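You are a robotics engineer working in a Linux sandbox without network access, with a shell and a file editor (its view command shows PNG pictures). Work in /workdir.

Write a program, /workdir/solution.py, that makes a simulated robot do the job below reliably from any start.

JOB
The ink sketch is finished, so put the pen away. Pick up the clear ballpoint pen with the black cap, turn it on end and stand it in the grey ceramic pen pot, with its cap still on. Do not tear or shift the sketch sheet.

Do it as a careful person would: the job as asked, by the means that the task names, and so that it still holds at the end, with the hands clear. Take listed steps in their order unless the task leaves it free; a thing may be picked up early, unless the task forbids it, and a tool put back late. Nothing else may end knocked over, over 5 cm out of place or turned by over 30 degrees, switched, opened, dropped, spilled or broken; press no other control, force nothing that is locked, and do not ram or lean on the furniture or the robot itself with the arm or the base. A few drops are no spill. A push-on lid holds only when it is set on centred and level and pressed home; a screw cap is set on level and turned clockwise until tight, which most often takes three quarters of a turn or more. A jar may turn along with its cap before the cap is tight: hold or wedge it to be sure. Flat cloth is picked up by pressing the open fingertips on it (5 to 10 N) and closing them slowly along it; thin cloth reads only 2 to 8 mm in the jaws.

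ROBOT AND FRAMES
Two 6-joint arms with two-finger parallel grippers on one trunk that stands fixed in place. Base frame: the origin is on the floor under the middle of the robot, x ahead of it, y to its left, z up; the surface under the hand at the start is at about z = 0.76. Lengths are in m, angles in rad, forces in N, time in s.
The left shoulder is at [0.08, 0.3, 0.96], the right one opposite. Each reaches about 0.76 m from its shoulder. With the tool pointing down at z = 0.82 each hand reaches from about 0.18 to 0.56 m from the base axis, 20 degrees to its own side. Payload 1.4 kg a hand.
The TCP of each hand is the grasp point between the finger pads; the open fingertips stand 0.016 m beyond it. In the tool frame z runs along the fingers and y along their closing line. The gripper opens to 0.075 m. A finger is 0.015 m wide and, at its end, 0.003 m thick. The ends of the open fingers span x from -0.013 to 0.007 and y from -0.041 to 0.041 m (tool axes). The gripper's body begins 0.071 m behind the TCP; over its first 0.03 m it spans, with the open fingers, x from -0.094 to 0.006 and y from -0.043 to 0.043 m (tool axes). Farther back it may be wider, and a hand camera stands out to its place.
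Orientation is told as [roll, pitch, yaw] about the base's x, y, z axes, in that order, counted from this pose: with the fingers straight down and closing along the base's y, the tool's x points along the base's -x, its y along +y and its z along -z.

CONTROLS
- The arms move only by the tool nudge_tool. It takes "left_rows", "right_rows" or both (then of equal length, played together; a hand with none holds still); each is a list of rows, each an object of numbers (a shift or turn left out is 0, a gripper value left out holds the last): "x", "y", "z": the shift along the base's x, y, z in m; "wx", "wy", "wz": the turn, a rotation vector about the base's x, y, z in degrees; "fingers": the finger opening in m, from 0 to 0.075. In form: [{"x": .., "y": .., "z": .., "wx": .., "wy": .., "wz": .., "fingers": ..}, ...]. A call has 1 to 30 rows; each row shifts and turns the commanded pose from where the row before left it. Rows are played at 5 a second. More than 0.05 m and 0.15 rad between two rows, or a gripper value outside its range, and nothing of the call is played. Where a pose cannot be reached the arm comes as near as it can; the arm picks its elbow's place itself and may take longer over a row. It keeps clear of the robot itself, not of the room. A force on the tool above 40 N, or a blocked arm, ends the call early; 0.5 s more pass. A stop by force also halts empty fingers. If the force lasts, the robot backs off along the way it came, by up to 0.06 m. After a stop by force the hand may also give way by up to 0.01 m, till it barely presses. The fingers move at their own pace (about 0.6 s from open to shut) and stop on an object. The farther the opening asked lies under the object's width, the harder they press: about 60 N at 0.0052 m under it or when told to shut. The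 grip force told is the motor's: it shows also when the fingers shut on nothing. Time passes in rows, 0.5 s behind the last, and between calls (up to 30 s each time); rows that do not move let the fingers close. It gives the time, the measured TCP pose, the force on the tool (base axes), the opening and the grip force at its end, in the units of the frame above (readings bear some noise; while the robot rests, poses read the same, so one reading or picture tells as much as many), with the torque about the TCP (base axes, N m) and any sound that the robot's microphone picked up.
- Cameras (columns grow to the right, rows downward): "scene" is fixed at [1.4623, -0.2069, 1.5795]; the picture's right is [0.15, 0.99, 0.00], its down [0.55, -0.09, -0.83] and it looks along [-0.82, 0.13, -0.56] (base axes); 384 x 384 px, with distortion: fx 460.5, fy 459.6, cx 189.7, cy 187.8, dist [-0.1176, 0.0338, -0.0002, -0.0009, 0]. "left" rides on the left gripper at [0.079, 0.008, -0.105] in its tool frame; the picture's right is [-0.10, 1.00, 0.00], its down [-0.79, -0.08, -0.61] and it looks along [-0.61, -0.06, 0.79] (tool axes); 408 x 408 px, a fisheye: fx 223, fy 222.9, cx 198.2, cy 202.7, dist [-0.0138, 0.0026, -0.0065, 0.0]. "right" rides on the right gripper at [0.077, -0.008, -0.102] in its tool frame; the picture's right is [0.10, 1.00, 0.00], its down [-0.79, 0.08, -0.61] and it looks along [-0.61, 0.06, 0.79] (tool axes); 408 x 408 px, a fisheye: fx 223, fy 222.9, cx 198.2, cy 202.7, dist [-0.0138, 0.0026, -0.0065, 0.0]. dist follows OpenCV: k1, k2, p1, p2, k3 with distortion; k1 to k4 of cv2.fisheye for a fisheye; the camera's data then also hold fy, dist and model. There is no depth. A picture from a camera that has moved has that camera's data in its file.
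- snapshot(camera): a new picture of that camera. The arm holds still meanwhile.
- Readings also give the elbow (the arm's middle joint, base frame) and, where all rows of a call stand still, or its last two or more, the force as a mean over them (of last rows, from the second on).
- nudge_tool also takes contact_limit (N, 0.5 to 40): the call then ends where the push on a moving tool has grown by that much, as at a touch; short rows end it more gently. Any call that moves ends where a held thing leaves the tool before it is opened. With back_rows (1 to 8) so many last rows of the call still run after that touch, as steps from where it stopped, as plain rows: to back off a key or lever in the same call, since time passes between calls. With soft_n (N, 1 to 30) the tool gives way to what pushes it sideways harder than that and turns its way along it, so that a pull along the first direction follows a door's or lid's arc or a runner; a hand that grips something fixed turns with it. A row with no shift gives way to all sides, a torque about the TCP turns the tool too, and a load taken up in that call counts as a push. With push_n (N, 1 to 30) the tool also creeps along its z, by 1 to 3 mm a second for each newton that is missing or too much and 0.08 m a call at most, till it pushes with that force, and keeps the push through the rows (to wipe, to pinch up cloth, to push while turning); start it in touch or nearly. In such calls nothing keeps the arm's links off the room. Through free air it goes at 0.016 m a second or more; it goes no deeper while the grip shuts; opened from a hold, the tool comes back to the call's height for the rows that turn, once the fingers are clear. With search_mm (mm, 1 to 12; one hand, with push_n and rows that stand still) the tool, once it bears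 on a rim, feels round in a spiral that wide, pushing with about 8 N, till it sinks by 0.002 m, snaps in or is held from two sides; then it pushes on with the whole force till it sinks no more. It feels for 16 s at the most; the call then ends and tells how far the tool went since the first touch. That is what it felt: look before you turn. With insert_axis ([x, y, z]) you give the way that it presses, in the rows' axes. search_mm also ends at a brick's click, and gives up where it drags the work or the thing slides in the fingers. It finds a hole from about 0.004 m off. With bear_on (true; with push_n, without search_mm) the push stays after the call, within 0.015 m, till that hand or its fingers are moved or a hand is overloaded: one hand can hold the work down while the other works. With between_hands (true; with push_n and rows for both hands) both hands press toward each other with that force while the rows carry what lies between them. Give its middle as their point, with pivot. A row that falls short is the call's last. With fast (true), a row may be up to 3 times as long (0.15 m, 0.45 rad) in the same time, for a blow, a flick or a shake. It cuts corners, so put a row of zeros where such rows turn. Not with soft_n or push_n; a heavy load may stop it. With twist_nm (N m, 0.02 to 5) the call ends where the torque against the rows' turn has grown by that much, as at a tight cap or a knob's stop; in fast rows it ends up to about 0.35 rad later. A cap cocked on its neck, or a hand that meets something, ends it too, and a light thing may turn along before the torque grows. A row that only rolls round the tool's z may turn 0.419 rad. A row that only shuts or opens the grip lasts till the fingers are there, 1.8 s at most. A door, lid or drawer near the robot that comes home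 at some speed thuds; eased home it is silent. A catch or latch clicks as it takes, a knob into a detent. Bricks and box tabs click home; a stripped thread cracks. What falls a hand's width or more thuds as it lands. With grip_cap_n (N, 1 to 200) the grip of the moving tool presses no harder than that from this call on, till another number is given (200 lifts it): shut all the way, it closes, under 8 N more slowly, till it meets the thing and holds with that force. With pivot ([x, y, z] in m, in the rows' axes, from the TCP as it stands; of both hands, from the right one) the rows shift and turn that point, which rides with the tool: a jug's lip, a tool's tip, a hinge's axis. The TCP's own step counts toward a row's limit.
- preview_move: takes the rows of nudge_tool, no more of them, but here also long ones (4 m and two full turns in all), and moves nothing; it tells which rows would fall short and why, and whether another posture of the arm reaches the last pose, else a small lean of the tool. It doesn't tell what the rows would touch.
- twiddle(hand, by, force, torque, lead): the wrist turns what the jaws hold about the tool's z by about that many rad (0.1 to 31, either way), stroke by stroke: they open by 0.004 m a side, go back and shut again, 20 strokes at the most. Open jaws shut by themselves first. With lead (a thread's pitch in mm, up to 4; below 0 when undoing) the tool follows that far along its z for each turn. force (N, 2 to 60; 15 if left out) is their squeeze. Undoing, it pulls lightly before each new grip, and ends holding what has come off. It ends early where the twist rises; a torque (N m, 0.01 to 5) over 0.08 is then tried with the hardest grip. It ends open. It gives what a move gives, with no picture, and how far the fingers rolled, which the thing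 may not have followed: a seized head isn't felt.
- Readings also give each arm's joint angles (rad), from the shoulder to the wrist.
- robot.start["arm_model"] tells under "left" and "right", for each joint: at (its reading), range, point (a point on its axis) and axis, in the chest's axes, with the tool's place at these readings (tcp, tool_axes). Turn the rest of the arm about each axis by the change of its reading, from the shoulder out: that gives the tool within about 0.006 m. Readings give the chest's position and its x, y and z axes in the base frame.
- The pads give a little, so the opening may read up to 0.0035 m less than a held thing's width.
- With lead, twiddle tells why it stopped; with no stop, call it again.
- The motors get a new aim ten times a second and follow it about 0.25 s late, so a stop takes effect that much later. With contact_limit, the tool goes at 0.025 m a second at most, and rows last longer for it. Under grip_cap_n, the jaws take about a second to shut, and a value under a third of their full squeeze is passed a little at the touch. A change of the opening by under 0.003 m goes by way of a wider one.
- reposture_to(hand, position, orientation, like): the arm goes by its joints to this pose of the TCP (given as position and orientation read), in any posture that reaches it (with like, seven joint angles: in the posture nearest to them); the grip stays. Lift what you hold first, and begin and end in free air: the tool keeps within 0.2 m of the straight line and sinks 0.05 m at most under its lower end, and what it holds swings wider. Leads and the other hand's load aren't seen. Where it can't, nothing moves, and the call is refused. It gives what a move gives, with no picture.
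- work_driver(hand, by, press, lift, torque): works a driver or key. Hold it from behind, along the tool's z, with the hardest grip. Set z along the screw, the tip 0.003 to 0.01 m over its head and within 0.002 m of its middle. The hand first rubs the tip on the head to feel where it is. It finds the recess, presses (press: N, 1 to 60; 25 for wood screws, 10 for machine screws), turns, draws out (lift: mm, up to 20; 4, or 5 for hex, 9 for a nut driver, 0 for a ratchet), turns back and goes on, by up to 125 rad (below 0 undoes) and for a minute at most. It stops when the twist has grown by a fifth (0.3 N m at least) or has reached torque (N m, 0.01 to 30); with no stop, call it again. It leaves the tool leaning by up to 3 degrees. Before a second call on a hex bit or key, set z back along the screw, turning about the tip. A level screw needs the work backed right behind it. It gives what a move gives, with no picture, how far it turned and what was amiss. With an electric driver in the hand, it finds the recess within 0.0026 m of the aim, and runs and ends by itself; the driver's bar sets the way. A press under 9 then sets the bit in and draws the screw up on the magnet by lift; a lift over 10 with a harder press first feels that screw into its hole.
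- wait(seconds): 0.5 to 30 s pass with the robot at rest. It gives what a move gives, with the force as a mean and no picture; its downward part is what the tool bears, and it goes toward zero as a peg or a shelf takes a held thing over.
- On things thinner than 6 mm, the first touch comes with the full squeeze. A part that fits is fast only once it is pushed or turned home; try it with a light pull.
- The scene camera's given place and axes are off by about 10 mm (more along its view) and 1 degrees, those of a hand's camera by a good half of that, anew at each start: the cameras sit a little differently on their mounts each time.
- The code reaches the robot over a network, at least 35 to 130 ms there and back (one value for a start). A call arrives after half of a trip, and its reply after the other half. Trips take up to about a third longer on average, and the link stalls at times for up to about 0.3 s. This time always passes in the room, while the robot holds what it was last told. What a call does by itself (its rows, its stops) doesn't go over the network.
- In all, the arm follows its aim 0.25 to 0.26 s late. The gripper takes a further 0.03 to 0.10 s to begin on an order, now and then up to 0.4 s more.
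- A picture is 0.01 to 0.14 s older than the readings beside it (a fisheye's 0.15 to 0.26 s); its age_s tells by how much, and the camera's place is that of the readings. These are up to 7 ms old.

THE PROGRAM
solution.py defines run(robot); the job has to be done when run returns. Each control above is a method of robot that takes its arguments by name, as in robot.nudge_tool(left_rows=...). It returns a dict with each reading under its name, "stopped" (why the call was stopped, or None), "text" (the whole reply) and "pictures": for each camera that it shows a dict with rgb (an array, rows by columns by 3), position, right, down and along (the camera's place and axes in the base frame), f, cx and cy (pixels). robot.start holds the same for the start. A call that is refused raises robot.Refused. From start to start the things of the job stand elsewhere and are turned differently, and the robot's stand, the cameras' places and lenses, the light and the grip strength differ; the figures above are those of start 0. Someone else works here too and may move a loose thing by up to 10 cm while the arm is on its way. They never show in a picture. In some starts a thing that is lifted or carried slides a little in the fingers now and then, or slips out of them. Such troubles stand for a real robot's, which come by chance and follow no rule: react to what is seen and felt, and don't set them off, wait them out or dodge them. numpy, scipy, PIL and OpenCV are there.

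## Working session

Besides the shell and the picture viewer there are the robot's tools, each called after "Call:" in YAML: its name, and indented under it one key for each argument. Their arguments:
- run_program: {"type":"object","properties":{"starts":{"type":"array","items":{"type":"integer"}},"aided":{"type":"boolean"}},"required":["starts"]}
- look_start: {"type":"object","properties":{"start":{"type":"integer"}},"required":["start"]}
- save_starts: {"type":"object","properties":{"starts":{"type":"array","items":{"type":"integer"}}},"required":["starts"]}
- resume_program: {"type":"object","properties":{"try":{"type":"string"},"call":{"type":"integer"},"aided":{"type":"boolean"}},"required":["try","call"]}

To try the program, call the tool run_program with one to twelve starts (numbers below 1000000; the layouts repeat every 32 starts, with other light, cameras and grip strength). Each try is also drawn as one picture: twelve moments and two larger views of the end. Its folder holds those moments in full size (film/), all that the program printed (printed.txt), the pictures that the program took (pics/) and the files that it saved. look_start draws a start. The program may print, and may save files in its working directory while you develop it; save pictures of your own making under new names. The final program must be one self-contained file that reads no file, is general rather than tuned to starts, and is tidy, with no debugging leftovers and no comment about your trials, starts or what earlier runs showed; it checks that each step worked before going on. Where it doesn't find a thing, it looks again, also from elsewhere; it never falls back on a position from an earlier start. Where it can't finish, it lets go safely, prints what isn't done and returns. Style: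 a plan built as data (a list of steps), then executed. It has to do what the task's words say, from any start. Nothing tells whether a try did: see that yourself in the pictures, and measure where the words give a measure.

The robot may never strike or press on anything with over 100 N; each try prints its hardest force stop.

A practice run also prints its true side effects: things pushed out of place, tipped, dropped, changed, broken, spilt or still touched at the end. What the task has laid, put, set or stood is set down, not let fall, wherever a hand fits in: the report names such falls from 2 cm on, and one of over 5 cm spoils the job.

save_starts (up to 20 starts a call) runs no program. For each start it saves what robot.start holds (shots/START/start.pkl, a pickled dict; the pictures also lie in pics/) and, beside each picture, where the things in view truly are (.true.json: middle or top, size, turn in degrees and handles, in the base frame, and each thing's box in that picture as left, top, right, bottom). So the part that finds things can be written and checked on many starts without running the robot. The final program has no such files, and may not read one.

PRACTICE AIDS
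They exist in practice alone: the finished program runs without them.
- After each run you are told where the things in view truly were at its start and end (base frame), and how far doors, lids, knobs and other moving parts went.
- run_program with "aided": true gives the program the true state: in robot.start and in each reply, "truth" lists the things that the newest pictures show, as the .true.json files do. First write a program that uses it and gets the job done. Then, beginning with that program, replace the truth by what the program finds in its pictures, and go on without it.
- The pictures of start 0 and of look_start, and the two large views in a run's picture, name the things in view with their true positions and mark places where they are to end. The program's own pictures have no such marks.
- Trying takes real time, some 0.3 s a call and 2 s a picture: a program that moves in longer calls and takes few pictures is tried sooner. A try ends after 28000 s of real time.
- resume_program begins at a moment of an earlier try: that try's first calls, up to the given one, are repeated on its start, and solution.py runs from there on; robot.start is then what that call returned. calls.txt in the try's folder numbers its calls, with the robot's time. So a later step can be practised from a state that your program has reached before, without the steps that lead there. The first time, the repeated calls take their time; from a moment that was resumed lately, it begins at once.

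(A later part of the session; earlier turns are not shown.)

Call:
run_program:
  starts: [558657,610996,553182,621134,556397,579389,669666,585327,558140,667622]

```text
start 558657: the program ran to its end; ended at 216 s after 168 calls; force stops 0; side effects: none; picture: runs/044_start558657/film.png
truly, at the start (base frame, m): ballpoint pen middle [0.462, 0.141, 0.765], turned -51.0 degrees; pen pot middle [0.482, -0.262, 0.805], turned -88.0 degrees; model stand middle [0.469, 0.639, 0.43], turned 0.0 degrees; curtain ring middle [0.355, 0.435, 0.839], slid to 0.0 (shut 0.0, open -0.15); curtain ring middle [0.435, 0.435, 0.839], slid to 0.0 (shut 0.0, open -0.226); pen cap middle [0.434, 0.207, 0.766], turned -50.0 degrees; block magnet middle [0.41, 0.19, 0.763], turned 3.0 degrees; curtain ring middle [0.295, 0.435, 0.839], slid to -0.0 (shut 0.0, open -0.094); curtain ring middle [0.253, 0.435, 0.839], slid to -0.0 (shut 0.0, open -0.056); block magnet middle [0.414, -0.137, 0.763], turned 24.0 degrees; wing nut middle [0.283, -0.12, 0.816], turned 0.0 degrees; washer middle [0.283, -0.12, 0.804], turned 0.0 degrees; washer middle [0.283, -0.12, 0.802], turned 0.0 degrees; hex lock nut middle [0.283, -0.12, 0.797], turned 0.0 degrees; curtain ring middle [0.596, 0.435, 0.839], slid to 0.0 (shut 0.0, open -0.379); push pin middle [0.645, 0.197, 0.773], turned 0.0 degrees
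truly, at the end (base frame, m): ballpoint pen middle [0.49, -0.254, 0.826], turned 158.0 degrees; pen pot middle [0.482, -0.262, 0.805], turned -88.0 degrees; model stand middle [0.469, 0.639, 0.43], turned 0.0 degrees; curtain ring middle [0.435, 0.435, 0.839], slid to 0.0 (shut 0.0, open -0.226); pen cap middle [0.521, -0.233, 0.887], turned 158.0 degrees; curtain ring middle [0.518, 0.435, 0.839], slid to 0.0 (shut 0.0, open -0.305); wing nut middle [0.283, -0.12, 0.816], turned 0.0 degrees; washer middle [0.283, -0.12, 0.802], turned 0.0 degrees; block magnet middle [0.41, 0.19, 0.763], turned 3.0 degrees; block magnet middle [0.408, 0.031, 0.763], turned 76.0 degrees; plaster wedge middle [0.664, 0.552, 0.897], turned 15.0 degrees; push pin middle [0.645, 0.197, 0.773], turned 0.0 degrees; bud vase middle [0.61, 0.64, 0.935], turned 0.0 degrees; push pin middle [0.646, -0.145, 0.773], turned 0.0 degrees
truly, parts that move: curtain ring slides from 0 (shut) to -150 (open) mm: 0 at the start, 0 to 0 on the way, 0 at the end; curtain ring slides from 0 (shut) to -226 (open) mm: 0 at the start, 0 to 0 on the way, 0 at the end; curtain ring slides from 0 (shut) to -94 (open) mm: -0 at the start, -0 to -0 on the way, -0 at the end; curtain ring slides from 0 (shut) to -56 (open) mm: -0 at the start, -0 to -0 on the way, -0 at the end; curtain ring slides from 0 (shut) to -379 (open) mm: 0 at the start, 0 to 0 on the way, 0 at the end; model turntable turns from 0 (shut) to 90 (open) degrees: 0 at the start, 0 to 0 on the way, 0 at the end; curtain ring slides from 0 (shut) to -305 (open) mm: 0 at the start, 0 to 0 on the way, 0 at the end; curtain ring slides from 0 (shut) to -439 (open) mm: 0 at the start, 0 to 0 on the way, 0 at the end
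pick: left hand
lay: left hand
pick: right hand
stand: right hand
confirm: right hand
park: right hand
the pen stands in the pot

start 610996: the program ran to its end; ended at 211 s after 164 calls; force stops 0; side effects: none; picture: runs/044_start610996/film.png
truly, at the start (base frame, m): ballpoint pen middle [0.263, 0.391, 0.765], turned -6.0 degrees; pen pot middle [0.544, 0.025, 0.805], turned -20.0 degrees; model stand middle [-0.085, 0.748, 0.43], turned 45.0 degrees; sketch sheet middle [0.389, 0.354, 0.76], its own corners [[0.432, 0.149, 0.76], [0.601, 0.318, 0.76], [0.354, 0.566, 0.76], [0.177, 0.389, 0.76]], 100% lying open; block magnet middle [0.301, 0.275, 0.763], turned 121.0 degrees; block magnet middle [0.425, 0.16, 0.763], turned 69.0 degrees; push pin middle [0.595, 0.319, 0.773], turned 45.0 degrees; wing nut middle [0.32, 0.08, 0.816], turned 45.0 degrees; washer middle [0.32, 0.08, 0.804], turned 45.0 degrees; washer middle [0.32, 0.08, 0.802], turned 45.0 degrees; hex lock nut middle [0.32, 0.08, 0.797], turned 45.0 degrees; pen cap middle [0.196, 0.418, 0.766], turned -5.0 degrees; push pin middle [0.352, 0.56, 0.773], turned 45.0 degrees; push pin middle [0.574, 0.547, 0.769], turned -65.0 degrees; pin dish middle [0.573, 0.559, 0.767], turned 45.0 degrees; eraser middle [0.675, 0.463, 0.766], turned 115.0 degrees
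truly, at the end (base frame, m): ballpoint pen middle [0.539, 0.015, 0.826], turned -176.0 degrees; pen pot middle [0.544, 0.025, 0.805], turned -20.0 degrees; model stand middle [-0.085, 0.748, 0.43], turned 45.0 degrees; block magnet middle [0.301, 0.275, 0.763], turned 121.0 degrees; sketch sheet middle [0.389, 0.354, 0.76], its own corners [[0.432, 0.149, 0.76], [0.601, 0.318, 0.76], [0.354, 0.566, 0.76], [0.177, 0.389, 0.76]], 100% lying open; wing nut middle [0.32, 0.08, 0.816], turned 45.0 degrees; push pin middle [0.352, 0.56, 0.773], turned 45.0 degrees; washer middle [0.32, 0.08, 0.802], turned 45.0 degrees; hex lock nut middle [0.32, 0.08, 0.797], turned 45.0 degrees; desk lamp switch middle [0.444, 0.656, 0.831], turned to -22.0 degrees (shut -22.0, open 22.0); pen cap middle [0.532, -0.023, 0.887], turned -176.0 degrees; pin dish middle [0.573, 0.559, 0.767], turned 45.0 degrees; curtain ring middle [-0.064, 0.481, 0.839], slid to -0.0 (shut 0.0, open -0.094)
truly, parts that move: desk lamp switch turns from -22 (shut) to 22 (open) degrees: -22 at the start, -22 to -22 on the way, -22 at the end; curtain ring slides from 0 (shut) to -226 (open) mm: 0 at the start, 0 to 0 on the way, 0 at the end; curtain ring slides from 0 (shut) to -94 (open) mm: -0 at the start, -0 to -0 on the way, -0 at the end; desk lamp arm turns from 0 (shut) to 120 (open) degrees: 0 at the start, 0 to 0 on the way, 0 at the end; curtain ring slides from 0 (shut) to -56 (open) mm: -0 at the start, -0 to -0 on the way, -0 at the end; curtain ring slides from 0 (shut) to -17 (open) mm: -0 at the start, -0 to -0 on the way, -0 at the end
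pick: left hand
lay: left hand
pick: left hand
stand: left hand
confirm: left hand
park: left hand
the pen stands in the pot

start 553182: the program ran to its end; ended at 224 s after 169 calls; force stops 0; side effects: none; picture: runs/044_start553182/film.png
truly, at the start (base frame, m): ballpoint pen middle [0.462, 0.141, 0.765], turned -51.0 degrees; pen pot middle [0.36, -0.232, 0.805], turned -163.0 degrees; model stand middle [0.469, 0.639, 0.43], turned 0.0 degrees; curtain ring middle [0.435, 0.435, 0.839], slid to 0.0 (shut 0.0, open -0.226); curtain ring middle [0.355, 0.435, 0.839], slid to 0.0 (shut 0.0, open -0.15); pen cap middle [0.434, 0.207, 0.766], turned -50.0 degrees; block magnet middle [0.41, 0.19, 0.763], turned 3.0 degrees; curtain ring middle [0.295, 0.435, 0.839], slid to -0.0 (shut 0.0, open -0.094); curtain ring middle [0.518, 0.435, 0.839], slid to 0.0 (shut 0.0, open -0.305); curtain ring middle [0.253, 0.435, 0.839], slid to -0.0 (shut 0.0, open -0.056); block magnet middle [0.414, -0.137, 0.763], turned 24.0 degrees; wing nut middle [0.283, -0.12, 0.816], turned 0.0 degrees; washer middle [0.283, -0.12, 0.804], turned 0.0 degrees; washer middle [0.283, -0.12, 0.802], turned 0.0 degrees; hex lock nut middle [0.283, -0.12, 0.797], turned 0.0 degrees; curtain ring middle [0.596, 0.435, 0.839], slid to 0.0 (shut 0.0, open -0.379)
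truly, at the end (base frame, m): ballpoint pen middle [0.352, -0.239, 0.826], turned 142.0 degrees; pen pot middle [0.36, -0.232, 0.805], turned -163.0 degrees; model stand middle [0.469, 0.639, 0.43], turned 0.0 degrees; pen cap middle [0.325, -0.267, 0.886], turned 142.0 degrees; curtain ring middle [0.295, 0.435, 0.839], slid to -0.0 (shut 0.0, open -0.094); curtain ring middle [0.355, 0.435, 0.839], slid to 0.0 (shut 0.0, open -0.15); curtain ring middle [0.253, 0.435, 0.839], slid to -0.0 (shut 0.0, open -0.056); curtain ring middle [0.435, 0.435, 0.839], slid to 0.0 (shut 0.0, open -0.226); curtain ring middle [0.518, 0.435, 0.839], slid to 0.0 (shut 0.0, open -0.305); wing nut middle [0.283, -0.12, 0.816], turned 0.0 degrees; washer middle [0.283, -0.12, 0.804], turned 0.0 degrees; washer middle [0.283, -0.12, 0.802], turned 0.0 degrees; hex lock nut middle [0.283, -0.12, 0.797], turned 0.0 degrees; block magnet middle [0.414, -0.137, 0.763], turned 24.0 degrees; model turntable middle [0.4, 0.699, 0.901], turned to 0.0 degrees (shut 0.0, open 90.0); plaster wedge middle [0.664, 0.552, 0.897], turned 15.0 degrees
truly, parts that move: curtain ring slides from 0 (shut) to -226 (open) mm: 0 at the start, 0 to 0 on the way, 0 at the end; curtain ring slides from 0 (shut) to -150 (open) mm: 0 at the start, 0 to 0 on the way, 0 at the end; curtain ring slides from 0 (shut) to -94 (open) mm: -0 at the start, -0 to -0 on the way, -0 at the end; curtain ring slides from 0 (shut) to -305 (open) mm: 0 at the start, 0 to 0 on the way, 0 at the end; curtain ring slides from 0 (shut) to -56 (open) mm: -0 at the start, -0 to -0 on the way, -0 at the end; curtain ring slides from 0 (shut) to -379 (open) mm: 0 at the start, 0 to 0 on the way, 0 at the end; model turntable turns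 from 0 (shut) to 90 (open) degrees: 0 at the start, 0 to 0 on the way, 0 at the end; curtain ring slides from 0 (shut) to -439 (open) mm: 0 at the start, 0 to 0 on the way, 0 at the end
pick: left hand
lay: left hand
pick: left hand
stand: left hand
confirm: left hand
park: left hand
the pen stands in the pot

start 621134: the program ran to its end; ended at 202 s after 158 calls; force stops 0; side effects: none; picture: runs/044_start621134/film.png
truly, at the start (base frame, m): ballpoint pen middle [0.562, 0.091, 0.765], turned -51.0 degrees; pen pot middle [0.492, -0.267, 0.805], turned 98.0 degrees; model stand middle [0.569, 0.589, 0.43], turned 0.0 degrees; curtain ring middle [0.395, 0.385, 0.839], slid to -0.0 (shut 0.0, open -0.094); curtain ring middle [0.353, 0.385, 0.839], slid to -0.0 (shut 0.0, open -0.056); curtain ring middle [0.455, 0.385, 0.839], slid to 0.0 (shut 0.0, open -0.15); curtain ring middle [0.31, 0.385, 0.839], slid to -0.0 (shut 0.0, open -0.017); wing nut middle [0.383, -0.17, 0.816], turned 0.0 degrees; washer middle [0.383, -0.17, 0.804], turned 0.0 degrees; washer middle [0.383, -0.17, 0.802], turned 0.0 degrees; hex lock nut middle [0.383, -0.17, 0.797], turned 0.0 degrees; curtain ring middle [0.535, 0.385, 0.839], slid to 0.0 (shut 0.0, open -0.226); block magnet middle [0.514, -0.187, 0.763], turned 24.0 degrees; pen cap middle [0.534, 0.157, 0.766], turned -50.0 degrees; block magnet middle [0.51, 0.14, 0.763], turned 3.0 degrees; curtain ring middle [0.618, 0.385, 0.839], slid to 0.0 (shut 0.0, open -0.305)
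truly, at the end (base frame, m): ballpoint pen middle [0.481, -0.27, 0.826], turned 21.0 degrees; pen pot middle [0.492, -0.267, 0.805], turned 98.0 degrees; model stand middle [0.569, 0.589, 0.43], turned 0.0 degrees; curtain ring middle [0.31, 0.385, 0.839], slid to -0.0 (shut 0.0, open -0.017); pen cap middle [0.448, -0.289, 0.887], turned 21.0 degrees; curtain ring middle [0.353, 0.385, 0.839], slid to -0.0 (shut 0.0, open -0.056); curtain ring middle [0.395, 0.385, 0.839], slid to -0.0 (shut 0.0, open -0.094); curtain ring middle [0.455, 0.385, 0.839], slid to 0.0 (shut 0.0, open -0.15); wing nut middle [0.383, -0.17, 0.816], turned 0.0 degrees; hex lock nut middle [0.383, -0.17, 0.797], turned 0.0 degrees; curtain ring middle [0.535, 0.385, 0.839], slid to 0.0 (shut 0.0, open -0.226); curtain ring middle [0.618, 0.385, 0.839], slid to 0.0 (shut 0.0, open -0.305); pebble middle [0.545, 0.615, 0.917], turned 40.0 degrees; model turntable middle [0.5, 0.649, 0.901], turned to 0.0 degrees (shut 0.0, open 90.0); plaster cube middle [0.47, 0.685, 0.937], turned 25.0 degrees; block magnet middle [0.508, -0.019, 0.763], turned 76.0 degrees
truly, parts that move: curtain ring slides from 0 (shut) to -94 (open) mm: -0 at the start, -0 to -0 on the way, -0 at the end; curtain ring slides from 0 (shut) to -56 (open) mm: -0 at the start, -0 to -0 on the way, -0 at the end; curtain ring slides from 0 (shut) to -150 (open) mm: 0 at the start, 0 to 0 on the way, 0 at the end; curtain ring slides from 0 (shut) to -17 (open) mm: -0 at the start, -0 to -0 on the way, -0 at the end; curtain ring slides from 0 (shut) to -226 (open) mm: 0 at the start, 0 to 0 on the way, 0 at the end; curtain ring slides from 0 (shut) to -305 (open) mm: 0 at the start, 0 to 0 on the way, 0 at the end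; curtain ring slides from 0 (shut) to -379 (open) mm: 0 at the start, 0 to 0 on the way, 0 at the end; model turntable turns from 0 (shut) to 90 (open) degrees: 0 at the start, 0 to 0 on the way, 0 at the end
pick: left hand
lay: left hand
pick: right hand
stand: right hand
confirm: right hand
park: right hand
the pen stands in the pot

start 556397: the program ran to its end; ended at 212 s after 158 calls; force stops 0; side effects: none; picture: runs/044_start556397/film.png
truly, at the start (base frame, m): ballpoint pen middle [0.512, 0.141, 0.765], turned -51.0 degrees; pen pot middle [0.473, -0.343, 0.805], turned -21.0 degrees; model stand middle [0.519, 0.639, 0.43], turned 0.0 degrees; curtain ring middle [0.405, 0.435, 0.839], slid to 0.0 (shut 0.0, open -0.15); curtain ring middle [0.345, 0.435, 0.839], slid to -0.0 (shut 0.0, open -0.094); curtain ring middle [0.485, 0.435, 0.839], slid to 0.0 (shut 0.0, open -0.226); curtain ring middle [0.303, 0.435, 0.839], slid to -0.0 (shut 0.0, open -0.056); pen cap middle [0.484, 0.207, 0.766], turned -50.0 degrees; block magnet middle [0.46, 0.19, 0.763], turned 3.0 degrees; curtain ring middle [0.26, 0.435, 0.839], slid to -0.0 (shut 0.0, open -0.017); wing nut middle [0.333, -0.12, 0.816], turned 0.0 degrees; washer middle [0.333, -0.12, 0.804], turned 0.0 degrees; washer middle [0.333, -0.12, 0.802], turned 0.0 degrees; hex lock nut middle [0.333, -0.12, 0.797], turned 0.0 degrees; block magnet middle [0.464, -0.137, 0.763], turned 24.0 degrees; curtain ring middle [0.568, 0.435, 0.839], slid to 0.0 (shut 0.0, open -0.305)
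truly, at the end (base frame, m): ballpoint pen middle [0.483, -0.347, 0.826], turned 119.0 degrees; pen pot middle [0.473, -0.343, 0.805], turned -21.0 degrees; model stand middle [0.519, 0.639, 0.43], turned 0.0 degrees; curtain ring middle [0.405, 0.435, 0.839], slid to 0.0 (shut 0.0, open -0.15); pen cap middle [0.521, -0.348, 0.887], turned 119.0 degrees; curtain ring middle [0.485, 0.435, 0.839], slid to 0.0 (shut 0.0, open -0.226); wing nut middle [0.333, -0.12, 0.816], turned 0.0 degrees; washer middle [0.333, -0.12, 0.804], turned 0.0 degrees; washer middle [0.333, -0.12, 0.802], turned 0.0 degrees; hex lock nut middle [0.333, -0.12, 0.797], turned 0.0 degrees; block magnet middle [0.464, -0.137, 0.763], turned 24.0 degrees; pebble middle [0.495, 0.665, 0.917], turned 40.0 degrees; model turntable middle [0.45, 0.699, 0.901], turned to 0.0 degrees (shut 0.0, open 90.0); block magnet middle [0.458, 0.031, 0.763], turned 76.0 degrees
truly, parts that move: curtain ring slides from 0 (shut) to -150 (open) mm: 0 at the start, 0 to 0 on the way, 0 at the end; curtain ring slides from 0 (shut) to -94 (open) mm: -0 at the start, -0 to -0 on the way, -0 at the end; curtain ring slides from 0 (shut) to -226 (open) mm: 0 at the start, 0 to 0 on the way, 0 at the end; curtain ring slides from 0 (shut) to -56 (open) mm: -0 at the start, -0 to -0 on the way, -0 at the end; curtain ring slides from 0 (shut) to -17 (open) mm: -0 at the start, -0 to -0 on the way, -0 at the end; curtain ring slides from 0 (shut) to -305 (open) mm: 0 at the start, 0 to 0 on the way, 0 at the end; model turntable turns from 0 (shut) to 90 (open) degrees: 0 at the start, 0 to 0 on the way, 0 at the end; curtain ring slides from 0 (shut) to -379 (open) mm: 0 at the start, 0 to 0 on the way, 0 at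 the end
pick: left hand
lay: left hand
pick: right hand
stand: right hand
confirm: right hand
park: right hand
the pen stands in the pot

start 579389: the program ran to its end; ended at 248 s after 181 calls; force stops 0; side effects: none; picture: runs/044_start579389/film.png
truly, at the start (base frame, m): ballpoint pen middle [0.512, 0.141, 0.765], turned -51.0 degrees; pen pot middle [0.394, -0.247, 0.805], turned -75.0 degrees; model stand middle [0.519, 0.639, 0.43], turned 0.0 degrees; curtain ring middle [0.405, 0.435, 0.839], slid to 0.0 (shut 0.0, open -0.15); curtain ring middle [0.345, 0.435, 0.839], slid to -0.0 (shut 0.0, open -0.094); curtain ring middle [0.485, 0.435, 0.839], slid to 0.0 (shut 0.0, open -0.226); curtain ring middle [0.303, 0.435, 0.839], slid to -0.0 (shut 0.0, open -0.056); pen cap middle [0.484, 0.207, 0.766], turned -50.0 degrees; block magnet middle [0.46, 0.19, 0.763], turned 3.0 degrees; curtain ring middle [0.26, 0.435, 0.839], slid to -0.0 (shut 0.0, open -0.017); wing nut middle [0.333, -0.12, 0.816], turned 0.0 degrees; washer middle [0.333, -0.12, 0.804], turned 0.0 degrees; washer middle [0.333, -0.12, 0.802], turned 0.0 degrees; hex lock nut middle [0.333, -0.12, 0.797], turned 0.0 degrees; block magnet middle [0.464, -0.137, 0.763], turned 24.0 degrees; curtain ring middle [0.646, 0.435, 0.839], slid to 0.0 (shut 0.0, open -0.379)
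truly, at the end (base frame, m): ballpoint pen middle [0.384, -0.24, 0.826], turned 96.0 degrees; pen pot middle [0.394, -0.247, 0.805], turned -75.0 degrees; model stand middle [0.519, 0.639, 0.43], turned 0.0 degrees; pen cap middle [0.364, -0.208, 0.887], turned 96.0 degrees; curtain ring middle [0.303, 0.435, 0.839], slid to -0.0 (shut 0.0, open -0.056); curtain ring middle [0.345, 0.435, 0.839], slid to -0.0 (shut 0.0, open -0.094); curtain ring middle [0.26, 0.435, 0.839], slid to -0.0 (shut 0.0, open -0.017); curtain ring middle [0.405, 0.435, 0.839], slid to 0.0 (shut 0.0, open -0.15); curtain ring middle [0.485, 0.435, 0.839], slid to 0.0 (shut 0.0, open -0.226); wing nut middle [0.333, -0.12, 0.816], turned 0.0 degrees; washer middle [0.333, -0.12, 0.804], turned 0.0 degrees; washer middle [0.333, -0.12, 0.802], turned 0.0 degrees; hex lock nut middle [0.333, -0.12, 0.797], turned 0.0 degrees; curtain ring middle [0.568, 0.435, 0.839], slid to 0.0 (shut 0.0, open -0.305); block magnet middle [0.464, -0.137, 0.763], turned 24.0 degrees
truly, parts that move: curtain ring slides from 0 (shut) to -150 (open) mm: 0 at the start, 0 to 0 on the way, 0 at the end; curtain ring slides from 0 (shut) to -94 (open) mm: -0 at the start, -0 to -0 on the way, -0 at the end; curtain ring slides from 0 (shut) to -226 (open) mm: 0 at the start, 0 to 0 on the way, 0 at the end; curtain ring slides from 0 (shut) to -56 (open) mm: -0 at the start, -0 to -0 on the way, -0 at the end; curtain ring slides from 0 (shut) to -17 (open) mm: -0 at the start, -0 to -0 on the way, -0 at the end; curtain ring slides from 0 (shut) to -379 (open) mm: 0 at the start, 0 to 0 on the way, 0 at the end; curtain ring slides from 0 (shut) to -305 (open) mm: 0 at the start, 0 to 0 on the way, 0 at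 the end; model turntable turns from 0 (shut) to 90 (open) degrees: 0 at the start, 0 to 0 on the way, 0 at the end
pick: left hand
setback: the pen does not lie as planned
pick: left hand
lay: left hand
pick: left hand
stand: left hand
confirm: left hand
park: left hand
the pen stands in the pot

start 669666: the program ran to its end; ended at 213 s after 162 calls; force stops 0; side effects: none; picture: runs/044_start669666/film.png
truly, at the start (base frame, m): ballpoint pen middle [0.562, 0.141, 0.765], turned -51.0 degrees; pen pot middle [0.721, -0.24, 0.805], turned 167.0 degrees; model stand middle [0.569, 0.639, 0.43], turned 0.0 degrees; curtain ring middle [0.395, 0.435, 0.839], slid to -0.0 (shut 0.0, open -0.094); curtain ring middle [0.353, 0.435, 0.839], slid to -0.0 (shut 0.0, open -0.056); curtain ring middle [0.455, 0.435, 0.839], slid to 0.0 (shut 0.0, open -0.15); curtain ring middle [0.31, 0.435, 0.839], slid to -0.0 (shut 0.0, open -0.017); curtain ring middle [0.535, 0.435, 0.839], slid to 0.0 (shut 0.0, open -0.226); wing nut middle [0.383, -0.12, 0.816], turned 0.0 degrees; washer middle [0.383, -0.12, 0.804], turned 0.0 degrees; block magnet middle [0.51, 0.19, 0.763], turned 3.0 degrees; washer middle [0.383, -0.12, 0.802], turned 0.0 degrees; hex lock nut middle [0.383, -0.12, 0.797], turned 0.0 degrees; pen cap middle [0.534, 0.207, 0.766], turned -50.0 degrees; block magnet middle [0.514, -0.137, 0.763], turned 24.0 degrees; curtain ring middle [0.618, 0.435, 0.839], slid to 0.0 (shut 0.0, open -0.305)
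truly, at the end (base frame, m): ballpoint pen middle [0.728, -0.248, 0.826], turned 115.0 degrees; pen pot middle [0.721, -0.24, 0.805], turned 167.0 degrees; model stand middle [0.569, 0.639, 0.43], turned 0.0 degrees; curtain ring middle [0.395, 0.435, 0.839], slid to -0.0 (shut 0.0, open -0.094); curtain ring middle [0.455, 0.435, 0.839], slid to 0.0 (shut 0.0, open -0.15); wing nut middle [0.383, -0.12, 0.816], turned 0.0 degrees; curtain ring middle [0.535, 0.435, 0.839], slid to 0.0 (shut 0.0, open -0.226); hex lock nut middle [0.383, -0.12, 0.797], turned 0.0 degrees; curtain ring middle [0.618, 0.435, 0.839], slid to 0.0 (shut 0.0, open -0.305); model turntable middle [0.5, 0.699, 0.901], turned to 0.0 degrees (shut 0.0, open 90.0); block magnet middle [0.508, 0.031, 0.763], turned 76.0 degrees
truly, parts that move: curtain ring slides from 0 (shut) to -94 (open) mm: -0 at the start, -0 to -0 on the way, -0 at the end; curtain ring slides from 0 (shut) to -56 (open) mm: -0 at the start, -0 to -0 on the way, -0 at the end; curtain ring slides from 0 (shut) to -150 (open) mm: 0 at the start, 0 to 0 on the way, 0 at the end; curtain ring slides from 0 (shut) to -17 (open) mm: -0 at the start, -0 to -0 on the way, -0 at the end; curtain ring slides from 0 (shut) to -226 (open) mm: 0 at the start, 0 to 0 on the way, 0 at the end; curtain ring slides from 0 (shut) to -305 (open) mm: 0 at the start, 0 to 0 on the way, 0 at the end; curtain ring slides from 0 (shut) to -379 (open) mm: 0 at the start, 0 to 0 on the way, 0 at the end; model turntable turns from 0 (shut) to 90 (open) degrees: 0 at the start, 0 to 0 on the way, 0 at the end
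pick: left hand
lay: left hand
pick: right hand
stand: right hand
confirm: right hand
park: right hand
the pen stands in the pot

start 585327: the program ran to its end; ended at 211 s after 163 calls; force stops 0; side effects: none; picture: runs/044_start585327/film.png
truly, at the start (base frame, m): ballpoint pen middle [0.512, 0.141, 0.765], turned -51.0 degrees; pen pot middle [0.497, -0.264, 0.805], turned 12.0 degrees; model stand middle [0.519, 0.639, 0.43], turned 0.0 degrees; curtain ring middle [0.405, 0.435, 0.839], slid to 0.0 (shut 0.0, open -0.15); curtain ring middle [0.345, 0.435, 0.839], slid to -0.0 (shut 0.0, open -0.094); curtain ring middle [0.485, 0.435, 0.839], slid to 0.0 (shut 0.0, open -0.226); curtain ring middle [0.303, 0.435, 0.839], slid to -0.0 (shut 0.0, open -0.056); pen cap middle [0.484, 0.207, 0.766], turned -50.0 degrees; block magnet middle [0.46, 0.19, 0.763], turned 3.0 degrees; curtain ring middle [0.26, 0.435, 0.839], slid to -0.0 (shut 0.0, open -0.017); wing nut middle [0.333, -0.12, 0.816], turned 0.0 degrees; washer middle [0.333, -0.12, 0.804], turned 0.0 degrees; washer middle [0.333, -0.12, 0.802], turned 0.0 degrees; hex lock nut middle [0.333, -0.12, 0.797], turned 0.0 degrees; block magnet middle [0.464, -0.137, 0.763], turned 24.0 degrees; curtain ring middle [0.568, 0.435, 0.839], slid to 0.0 (shut 0.0, open -0.305)
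truly, at the end (base frame, m): ballpoint pen middle [0.487, -0.269, 0.826], turned 174.0 degrees; pen pot middle [0.497, -0.264, 0.805], turned 12.0 degrees; model stand middle [0.519, 0.639, 0.43], turned 0.0 degrees; pen cap middle [0.463, -0.3, 0.887], turned 174.0 degrees; curtain ring middle [0.345, 0.435, 0.839], slid to -0.0 (shut 0.0, open -0.094); curtain ring middle [0.405, 0.435, 0.839], slid to 0.0 (shut 0.0, open -0.15); curtain ring middle [0.485, 0.435, 0.839], slid to 0.0 (shut 0.0, open -0.226); wing nut middle [0.333, -0.12, 0.816], turned 0.0 degrees; washer middle [0.333, -0.12, 0.804], turned 0.0 degrees; washer middle [0.333, -0.12, 0.802], turned 0.0 degrees; hex lock nut middle [0.333, -0.12, 0.797], turned 0.0 degrees; block magnet middle [0.464, -0.137, 0.763], turned 24.0 degrees; pebble middle [0.495, 0.665, 0.917], turned 40.0 degrees; model turntable middle [0.45, 0.699, 0.901], turned to 0.0 degrees (shut 0.0, open 90.0); block magnet middle [0.458, 0.031, 0.763], turned 76.0 degrees
truly, parts that move: curtain ring slides from 0 (shut) to -150 (open) mm: 0 at the start, 0 to 0 on the way, 0 at the end; curtain ring slides from 0 (shut) to -94 (open) mm: -0 at the start, -0 to -0 on the way, -0 at the end; curtain ring slides from 0 (shut) to -226 (open) mm: 0 at the start, 0 to 0 on the way, 0 at the end; curtain ring slides from 0 (shut) to -56 (open) mm: -0 at the start, -0 to -0 on the way, -0 at the end; curtain ring slides from 0 (shut) to -17 (open) mm: -0 at the start, -0 to -0 on the way, -0 at the end; curtain ring slides from 0 (shut) to -305 (open) mm: 0 at the start, 0 to 0 on the way, 0 at the end; model turntable turns from 0 (shut) to 90 (open) degrees: 0 at the start, 0 to 0 on the way, 0 at the end; curtain ring slides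 from 0 (shut) to -379 (open) mm: 0 at the start, 0 to 0 on the way, 0 at the end
pick: left hand
lay: left hand
pick: right hand
stand: right hand
confirm: right hand
park: right hand
the pen stands in the pot

start 558140: the program ran to its end; ended at 207 s after 159 calls; force stops 0; side effects: none; picture: runs/044_start558140/film.png
truly, at the start (base frame, m): ballpoint pen middle [0.462, 0.141, 0.765], turned -51.0 degrees; pen pot middle [0.52, -0.286, 0.805], turned -158.0 degrees; model stand middle [0.469, 0.639, 0.43], turned 0.0 degrees; curtain ring middle [0.435, 0.435, 0.839], slid to 0.0 (shut 0.0, open -0.226); curtain ring middle [0.355, 0.435, 0.839], slid to 0.0 (shut 0.0, open -0.15); pen cap middle [0.434, 0.207, 0.766], turned -50.0 degrees; block magnet middle [0.41, 0.19, 0.763], turned 3.0 degrees; curtain ring middle [0.295, 0.435, 0.839], slid to -0.0 (shut 0.0, open -0.094); curtain ring middle [0.253, 0.435, 0.839], slid to -0.0 (shut 0.0, open -0.056); block magnet middle [0.414, -0.137, 0.763], turned 24.0 degrees; wing nut middle [0.283, -0.12, 0.816], turned 0.0 degrees; washer middle [0.283, -0.12, 0.804], turned 0.0 degrees; washer middle [0.283, -0.12, 0.802], turned 0.0 degrees; hex lock nut middle [0.283, -0.12, 0.797], turned 0.0 degrees; push pin middle [0.645, 0.197, 0.773], turned 0.0 degrees; curtain ring middle [0.66, 0.435, 0.839], slid to 0.0 (shut 0.0, open -0.439)
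truly, at the end (base frame, m): ballpoint pen middle [0.526, -0.276, 0.826], turned -103.0 degrees; pen pot middle [0.52, -0.286, 0.805], turned -158.0 degrees; model stand middle [0.469, 0.639, 0.43], turned 0.0 degrees; curtain ring middle [0.295, 0.435, 0.839], slid to -0.0 (shut 0.0, open -0.094); curtain ring middle [0.355, 0.435, 0.839], slid to 0.0 (shut 0.0, open -0.15); curtain ring middle [0.253, 0.435, 0.839], slid to -0.0 (shut 0.0, open -0.056); curtain ring middle [0.21, 0.435, 0.839], slid to -0.0 (shut 0.0, open -0.017); curtain ring middle [0.435, 0.435, 0.839], slid to 0.0 (shut 0.0, open -0.226); pen cap middle [0.559, -0.257, 0.887], turned -103.0 degrees; curtain ring middle [0.518, 0.435, 0.839], slid to 0.0 (shut 0.0, open -0.305); wing nut middle [0.283, -0.12, 0.816], turned 0.0 degrees; washer middle [0.283, -0.12, 0.804], turned 0.0 degrees; washer middle [0.283, -0.12, 0.802], turned 0.0 degrees; block magnet middle [0.41, 0.189, 0.763], turned 3.0 degrees; hex lock nut middle [0.283, -0.12, 0.797], turned 0.0 degrees; block magnet middle [0.414, -0.137, 0.763], turned 24.0 degrees
truly, parts that move: curtain ring slides from 0 (shut) to -226 (open) mm: 0 at the start, 0 to 0 on the way, 0 at the end; curtain ring slides from 0 (shut) to -150 (open) mm: 0 at the start, 0 to 0 on the way, 0 at the end; curtain ring slides from 0 (shut) to -94 (open) mm: -0 at the start, -0 to -0 on the way, -0 at the end; curtain ring slides from 0 (shut) to -56 (open) mm: -0 at the start, -0 to -0 on the way, -0 at the end; curtain ring slides from 0 (shut) to -439 (open) mm: 0 at the start, 0 to 0 on the way, 0 at the end; curtain ring slides from 0 (shut) to -305 (open) mm: 0 at the start, 0 to 0 on the way, 0 at the end; curtain ring slides from 0 (shut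) to -379 (open) mm: 0 at the start, 0 to 0 on the way, 0 at the end; model turntable turns from 0 (shut) to 90 (open) degrees: 0 at the start, 0 to 0 on the way, 0 at the end
pick: left hand
lay: left hand
pick: right hand
stand: right hand
confirm: right hand
park: right hand
the pen stands in the pot

start 667622: the program ran to its end; ended at 224 s after 169 calls; force stops 0; side effects: none; picture: runs/044_start667622/film.png
truly, at the start (base frame, m): ballpoint pen middle [0.562, 0.141, 0.765], turned -51.0 degrees; pen pot middle [0.677, -0.296, 0.805], turned -15.0 degrees; model stand middle [0.569, 0.639, 0.43], turned 0.0 degrees; curtain ring middle [0.395, 0.435, 0.839], slid to -0.0 (shut 0.0, open -0.094); curtain ring middle [0.353, 0.435, 0.839], slid to -0.0 (shut 0.0, open -0.056); curtain ring middle [0.455, 0.435, 0.839], slid to 0.0 (shut 0.0, open -0.15); curtain ring middle [0.31, 0.435, 0.839], slid to -0.0 (shut 0.0, open -0.017); wing nut middle [0.383, -0.12, 0.816], turned 0.0 degrees; curtain ring middle [0.535, 0.435, 0.839], slid to 0.0 (shut 0.0, open -0.226); washer middle [0.383, -0.12, 0.804], turned 0.0 degrees; washer middle [0.383, -0.12, 0.802], turned 0.0 degrees; hex lock nut middle [0.383, -0.12, 0.797], turned 0.0 degrees; block magnet middle [0.51, 0.19, 0.763], turned 3.0 degrees; pen cap middle [0.534, 0.207, 0.766], turned -50.0 degrees; block magnet middle [0.514, -0.137, 0.763], turned 24.0 degrees; curtain ring middle [0.618, 0.435, 0.839], slid to 0.0 (shut 0.0, open -0.305)
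truly, at the end (base frame, m): ballpoint pen middle [0.687, -0.3, 0.826], turned 66.0 degrees; pen pot middle [0.677, -0.296, 0.805], turned -15.0 degrees; model stand middle [0.569, 0.639, 0.43], turned 0.0 degrees; curtain ring middle [0.31, 0.435, 0.839], slid to -0.0 (shut 0.0, open -0.017); curtain ring middle [0.353, 0.435, 0.839], slid to -0.0 (shut 0.0, open -0.056); curtain ring middle [0.395, 0.435, 0.839], slid to -0.0 (shut 0.0, open -0.094); curtain ring middle [0.455, 0.435, 0.839], slid to 0.0 (shut 0.0, open -0.15); wing nut middle [0.383, -0.12, 0.816], turned 0.0 degrees; curtain ring middle [0.535, 0.435, 0.839], slid to 0.0 (shut 0.0, open -0.226); hex lock nut middle [0.383, -0.12, 0.797], turned 0.0 degrees; block magnet middle [0.51, 0.189, 0.763], turned 3.0 degrees; curtain ring middle [0.618, 0.435, 0.839], slid to 0.0 (shut 0.0, open -0.305); block magnet middle [0.514, -0.137, 0.763], turned 24.0 degrees; pebble middle [0.545, 0.665, 0.917], turned 40.0 degrees; model turntable middle [0.5, 0.699, 0.901], turned to 0.0 degrees (shut 0.0, open 90.0); pen cap middle [0.723, -0.31, 0.887], turned 66.0 degrees
truly, parts that move: curtain ring slides from 0 (shut) to -94 (open) mm: -0 at the start, -0 to -0 on the way, -0 at the end; curtain ring slides from 0 (shut) to -56 (open) mm: -0 at the start, -0 to -0 on the way, -0 at the end; curtain ring slides from 0 (shut) to -150 (open) mm: 0 at the start, 0 to 0 on the way, 0 at the end; curtain ring slides from 0 (shut) to -17 (open) mm: -0 at the start, -0 to -0 on the way, -0 at the end; curtain ring slides from 0 (shut) to -226 (open) mm: 0 at the start, 0 to 0 on the way, 0 at the end; curtain ring slides from 0 (shut) to -305 (open) mm: 0 at the start, 0 to 0 on the way, 0 at the end;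 curtain ring slides from 0 (shut) to -379 (open) mm: 0 at the start, 0 to 0 on the way, 0 at the end; model turntable turns from 0 (shut) to 90 (open) degrees: 0 at the start, 0 to 0 on the way, 0 at the end
pick: left hand
lay: left hand
pick: right hand
stand: right hand
confirm: right hand
park: right hand
the pen stands in the pot
```

View /workdir/runs/044_start669666/film.png

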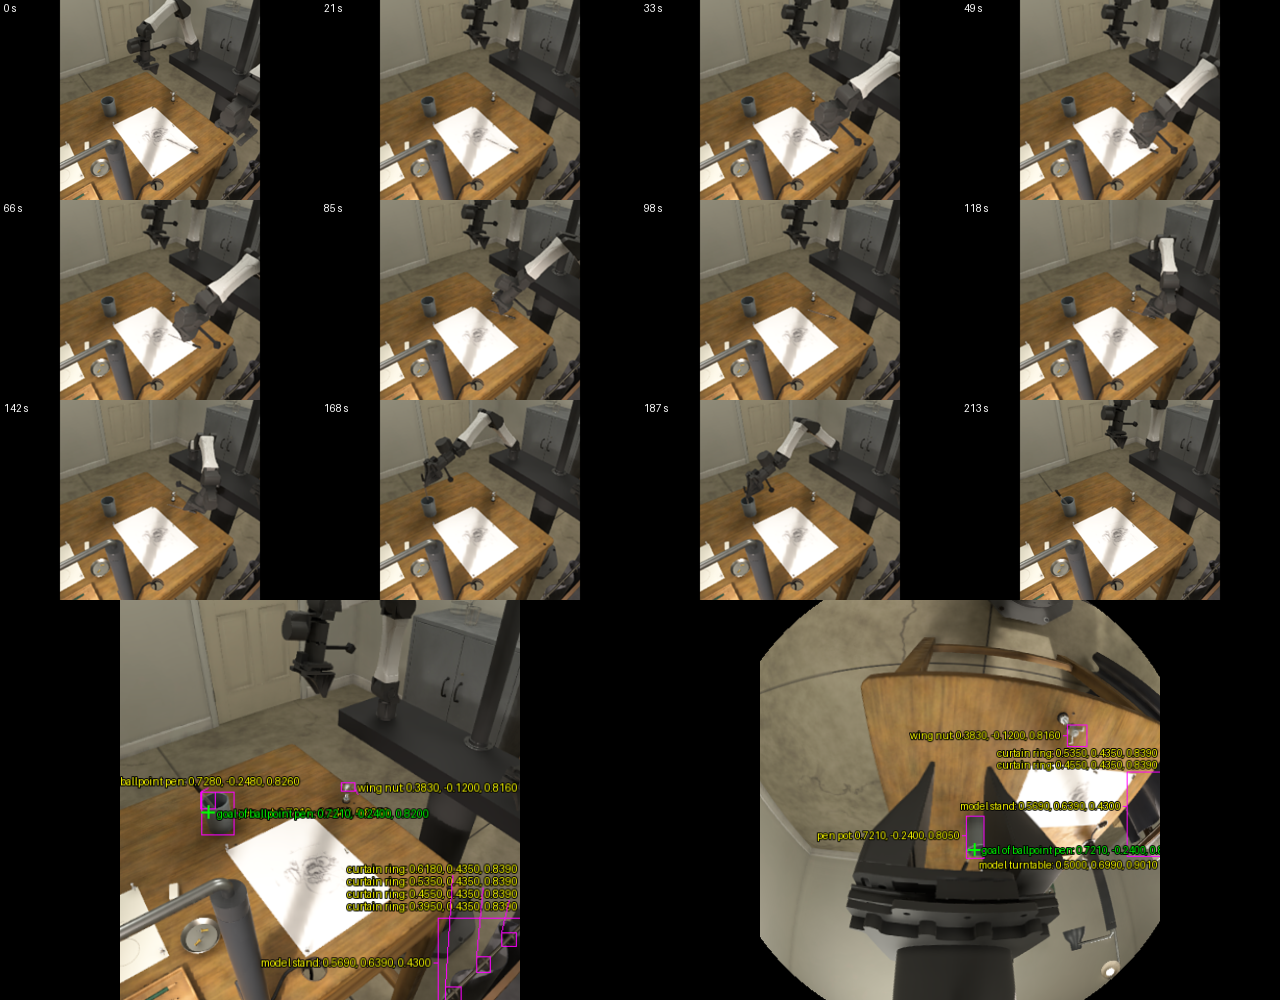

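```bash
cd /workdir; ls runs/044_start669666/film runs/044_start669666/pics | tr '\n' ' '; python -c "
from PIL import Image;import glob
print([Image.open(f).size for f in sorted(glob.glob('runs/044_start669666/film/*.png'))])"
```

```text
runs/044_start669666/film: 00_0s.png 01_21s.png 02_33s.png 03_49s.png 04_66s.png 05_85s.png 06_98s.png 07_118s.png 08_142s.png 09_168s.png 10_187s.png 11_213s.png  runs/044_start669666/pics: 000_left.json 000_left.png 000_right.json 000_right.png 000_scene.json 000_scene.png 004_right.json 004_right.png 006_right.json 006_right.png 010_left.json 010_left.png 013_left.json 013_left.png 017_left.json 017_left.png 023_left.json 023_left.png 028_left.json 028_left.png 043_left.json 043_left.png 054_left.json 054_left.png 059_left.json 059_left.png 085_left.json 085_left.png 091_right.json 091_right.png 097_right.json 097_right.png 102_right.json 102_right.png 115_right.json 115_right.png 124_right.json 124_right.png 131_right.json 131_right.png 134_right.json 134_right.png 152_right.json 152_right.png 160_right.json 160_right.png 190_right.json 190_right.png [(640, 400), (640, 400), (640, 400), (640, 400), (640, 400), (640, 400), (640, 400), (640, 400), (640, 400), (640, 400), (640, 400), (640, 400)]
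```

```bash
cd /workdir && cmp solution.py /tmp/solution_044.py && echo same && wc -l solution.py && ls runs | tail -12 && ls runs/044_start669666/film
```

```text
same
1252 solution.py
043_start7
043_start9
044_start553182
044_start556397
044_start558140
044_start558657
044_start579389
044_start585327
044_start610996
044_start621134
044_start667622
044_start669666
00_0s.png
01_21s.png
02_33s.png
03_49s.png
04_66s.png
05_85s.png
06_98s.png
07_118s.png
08_142s.png
09_168s.png
10_187s.png
11_213s.png
```

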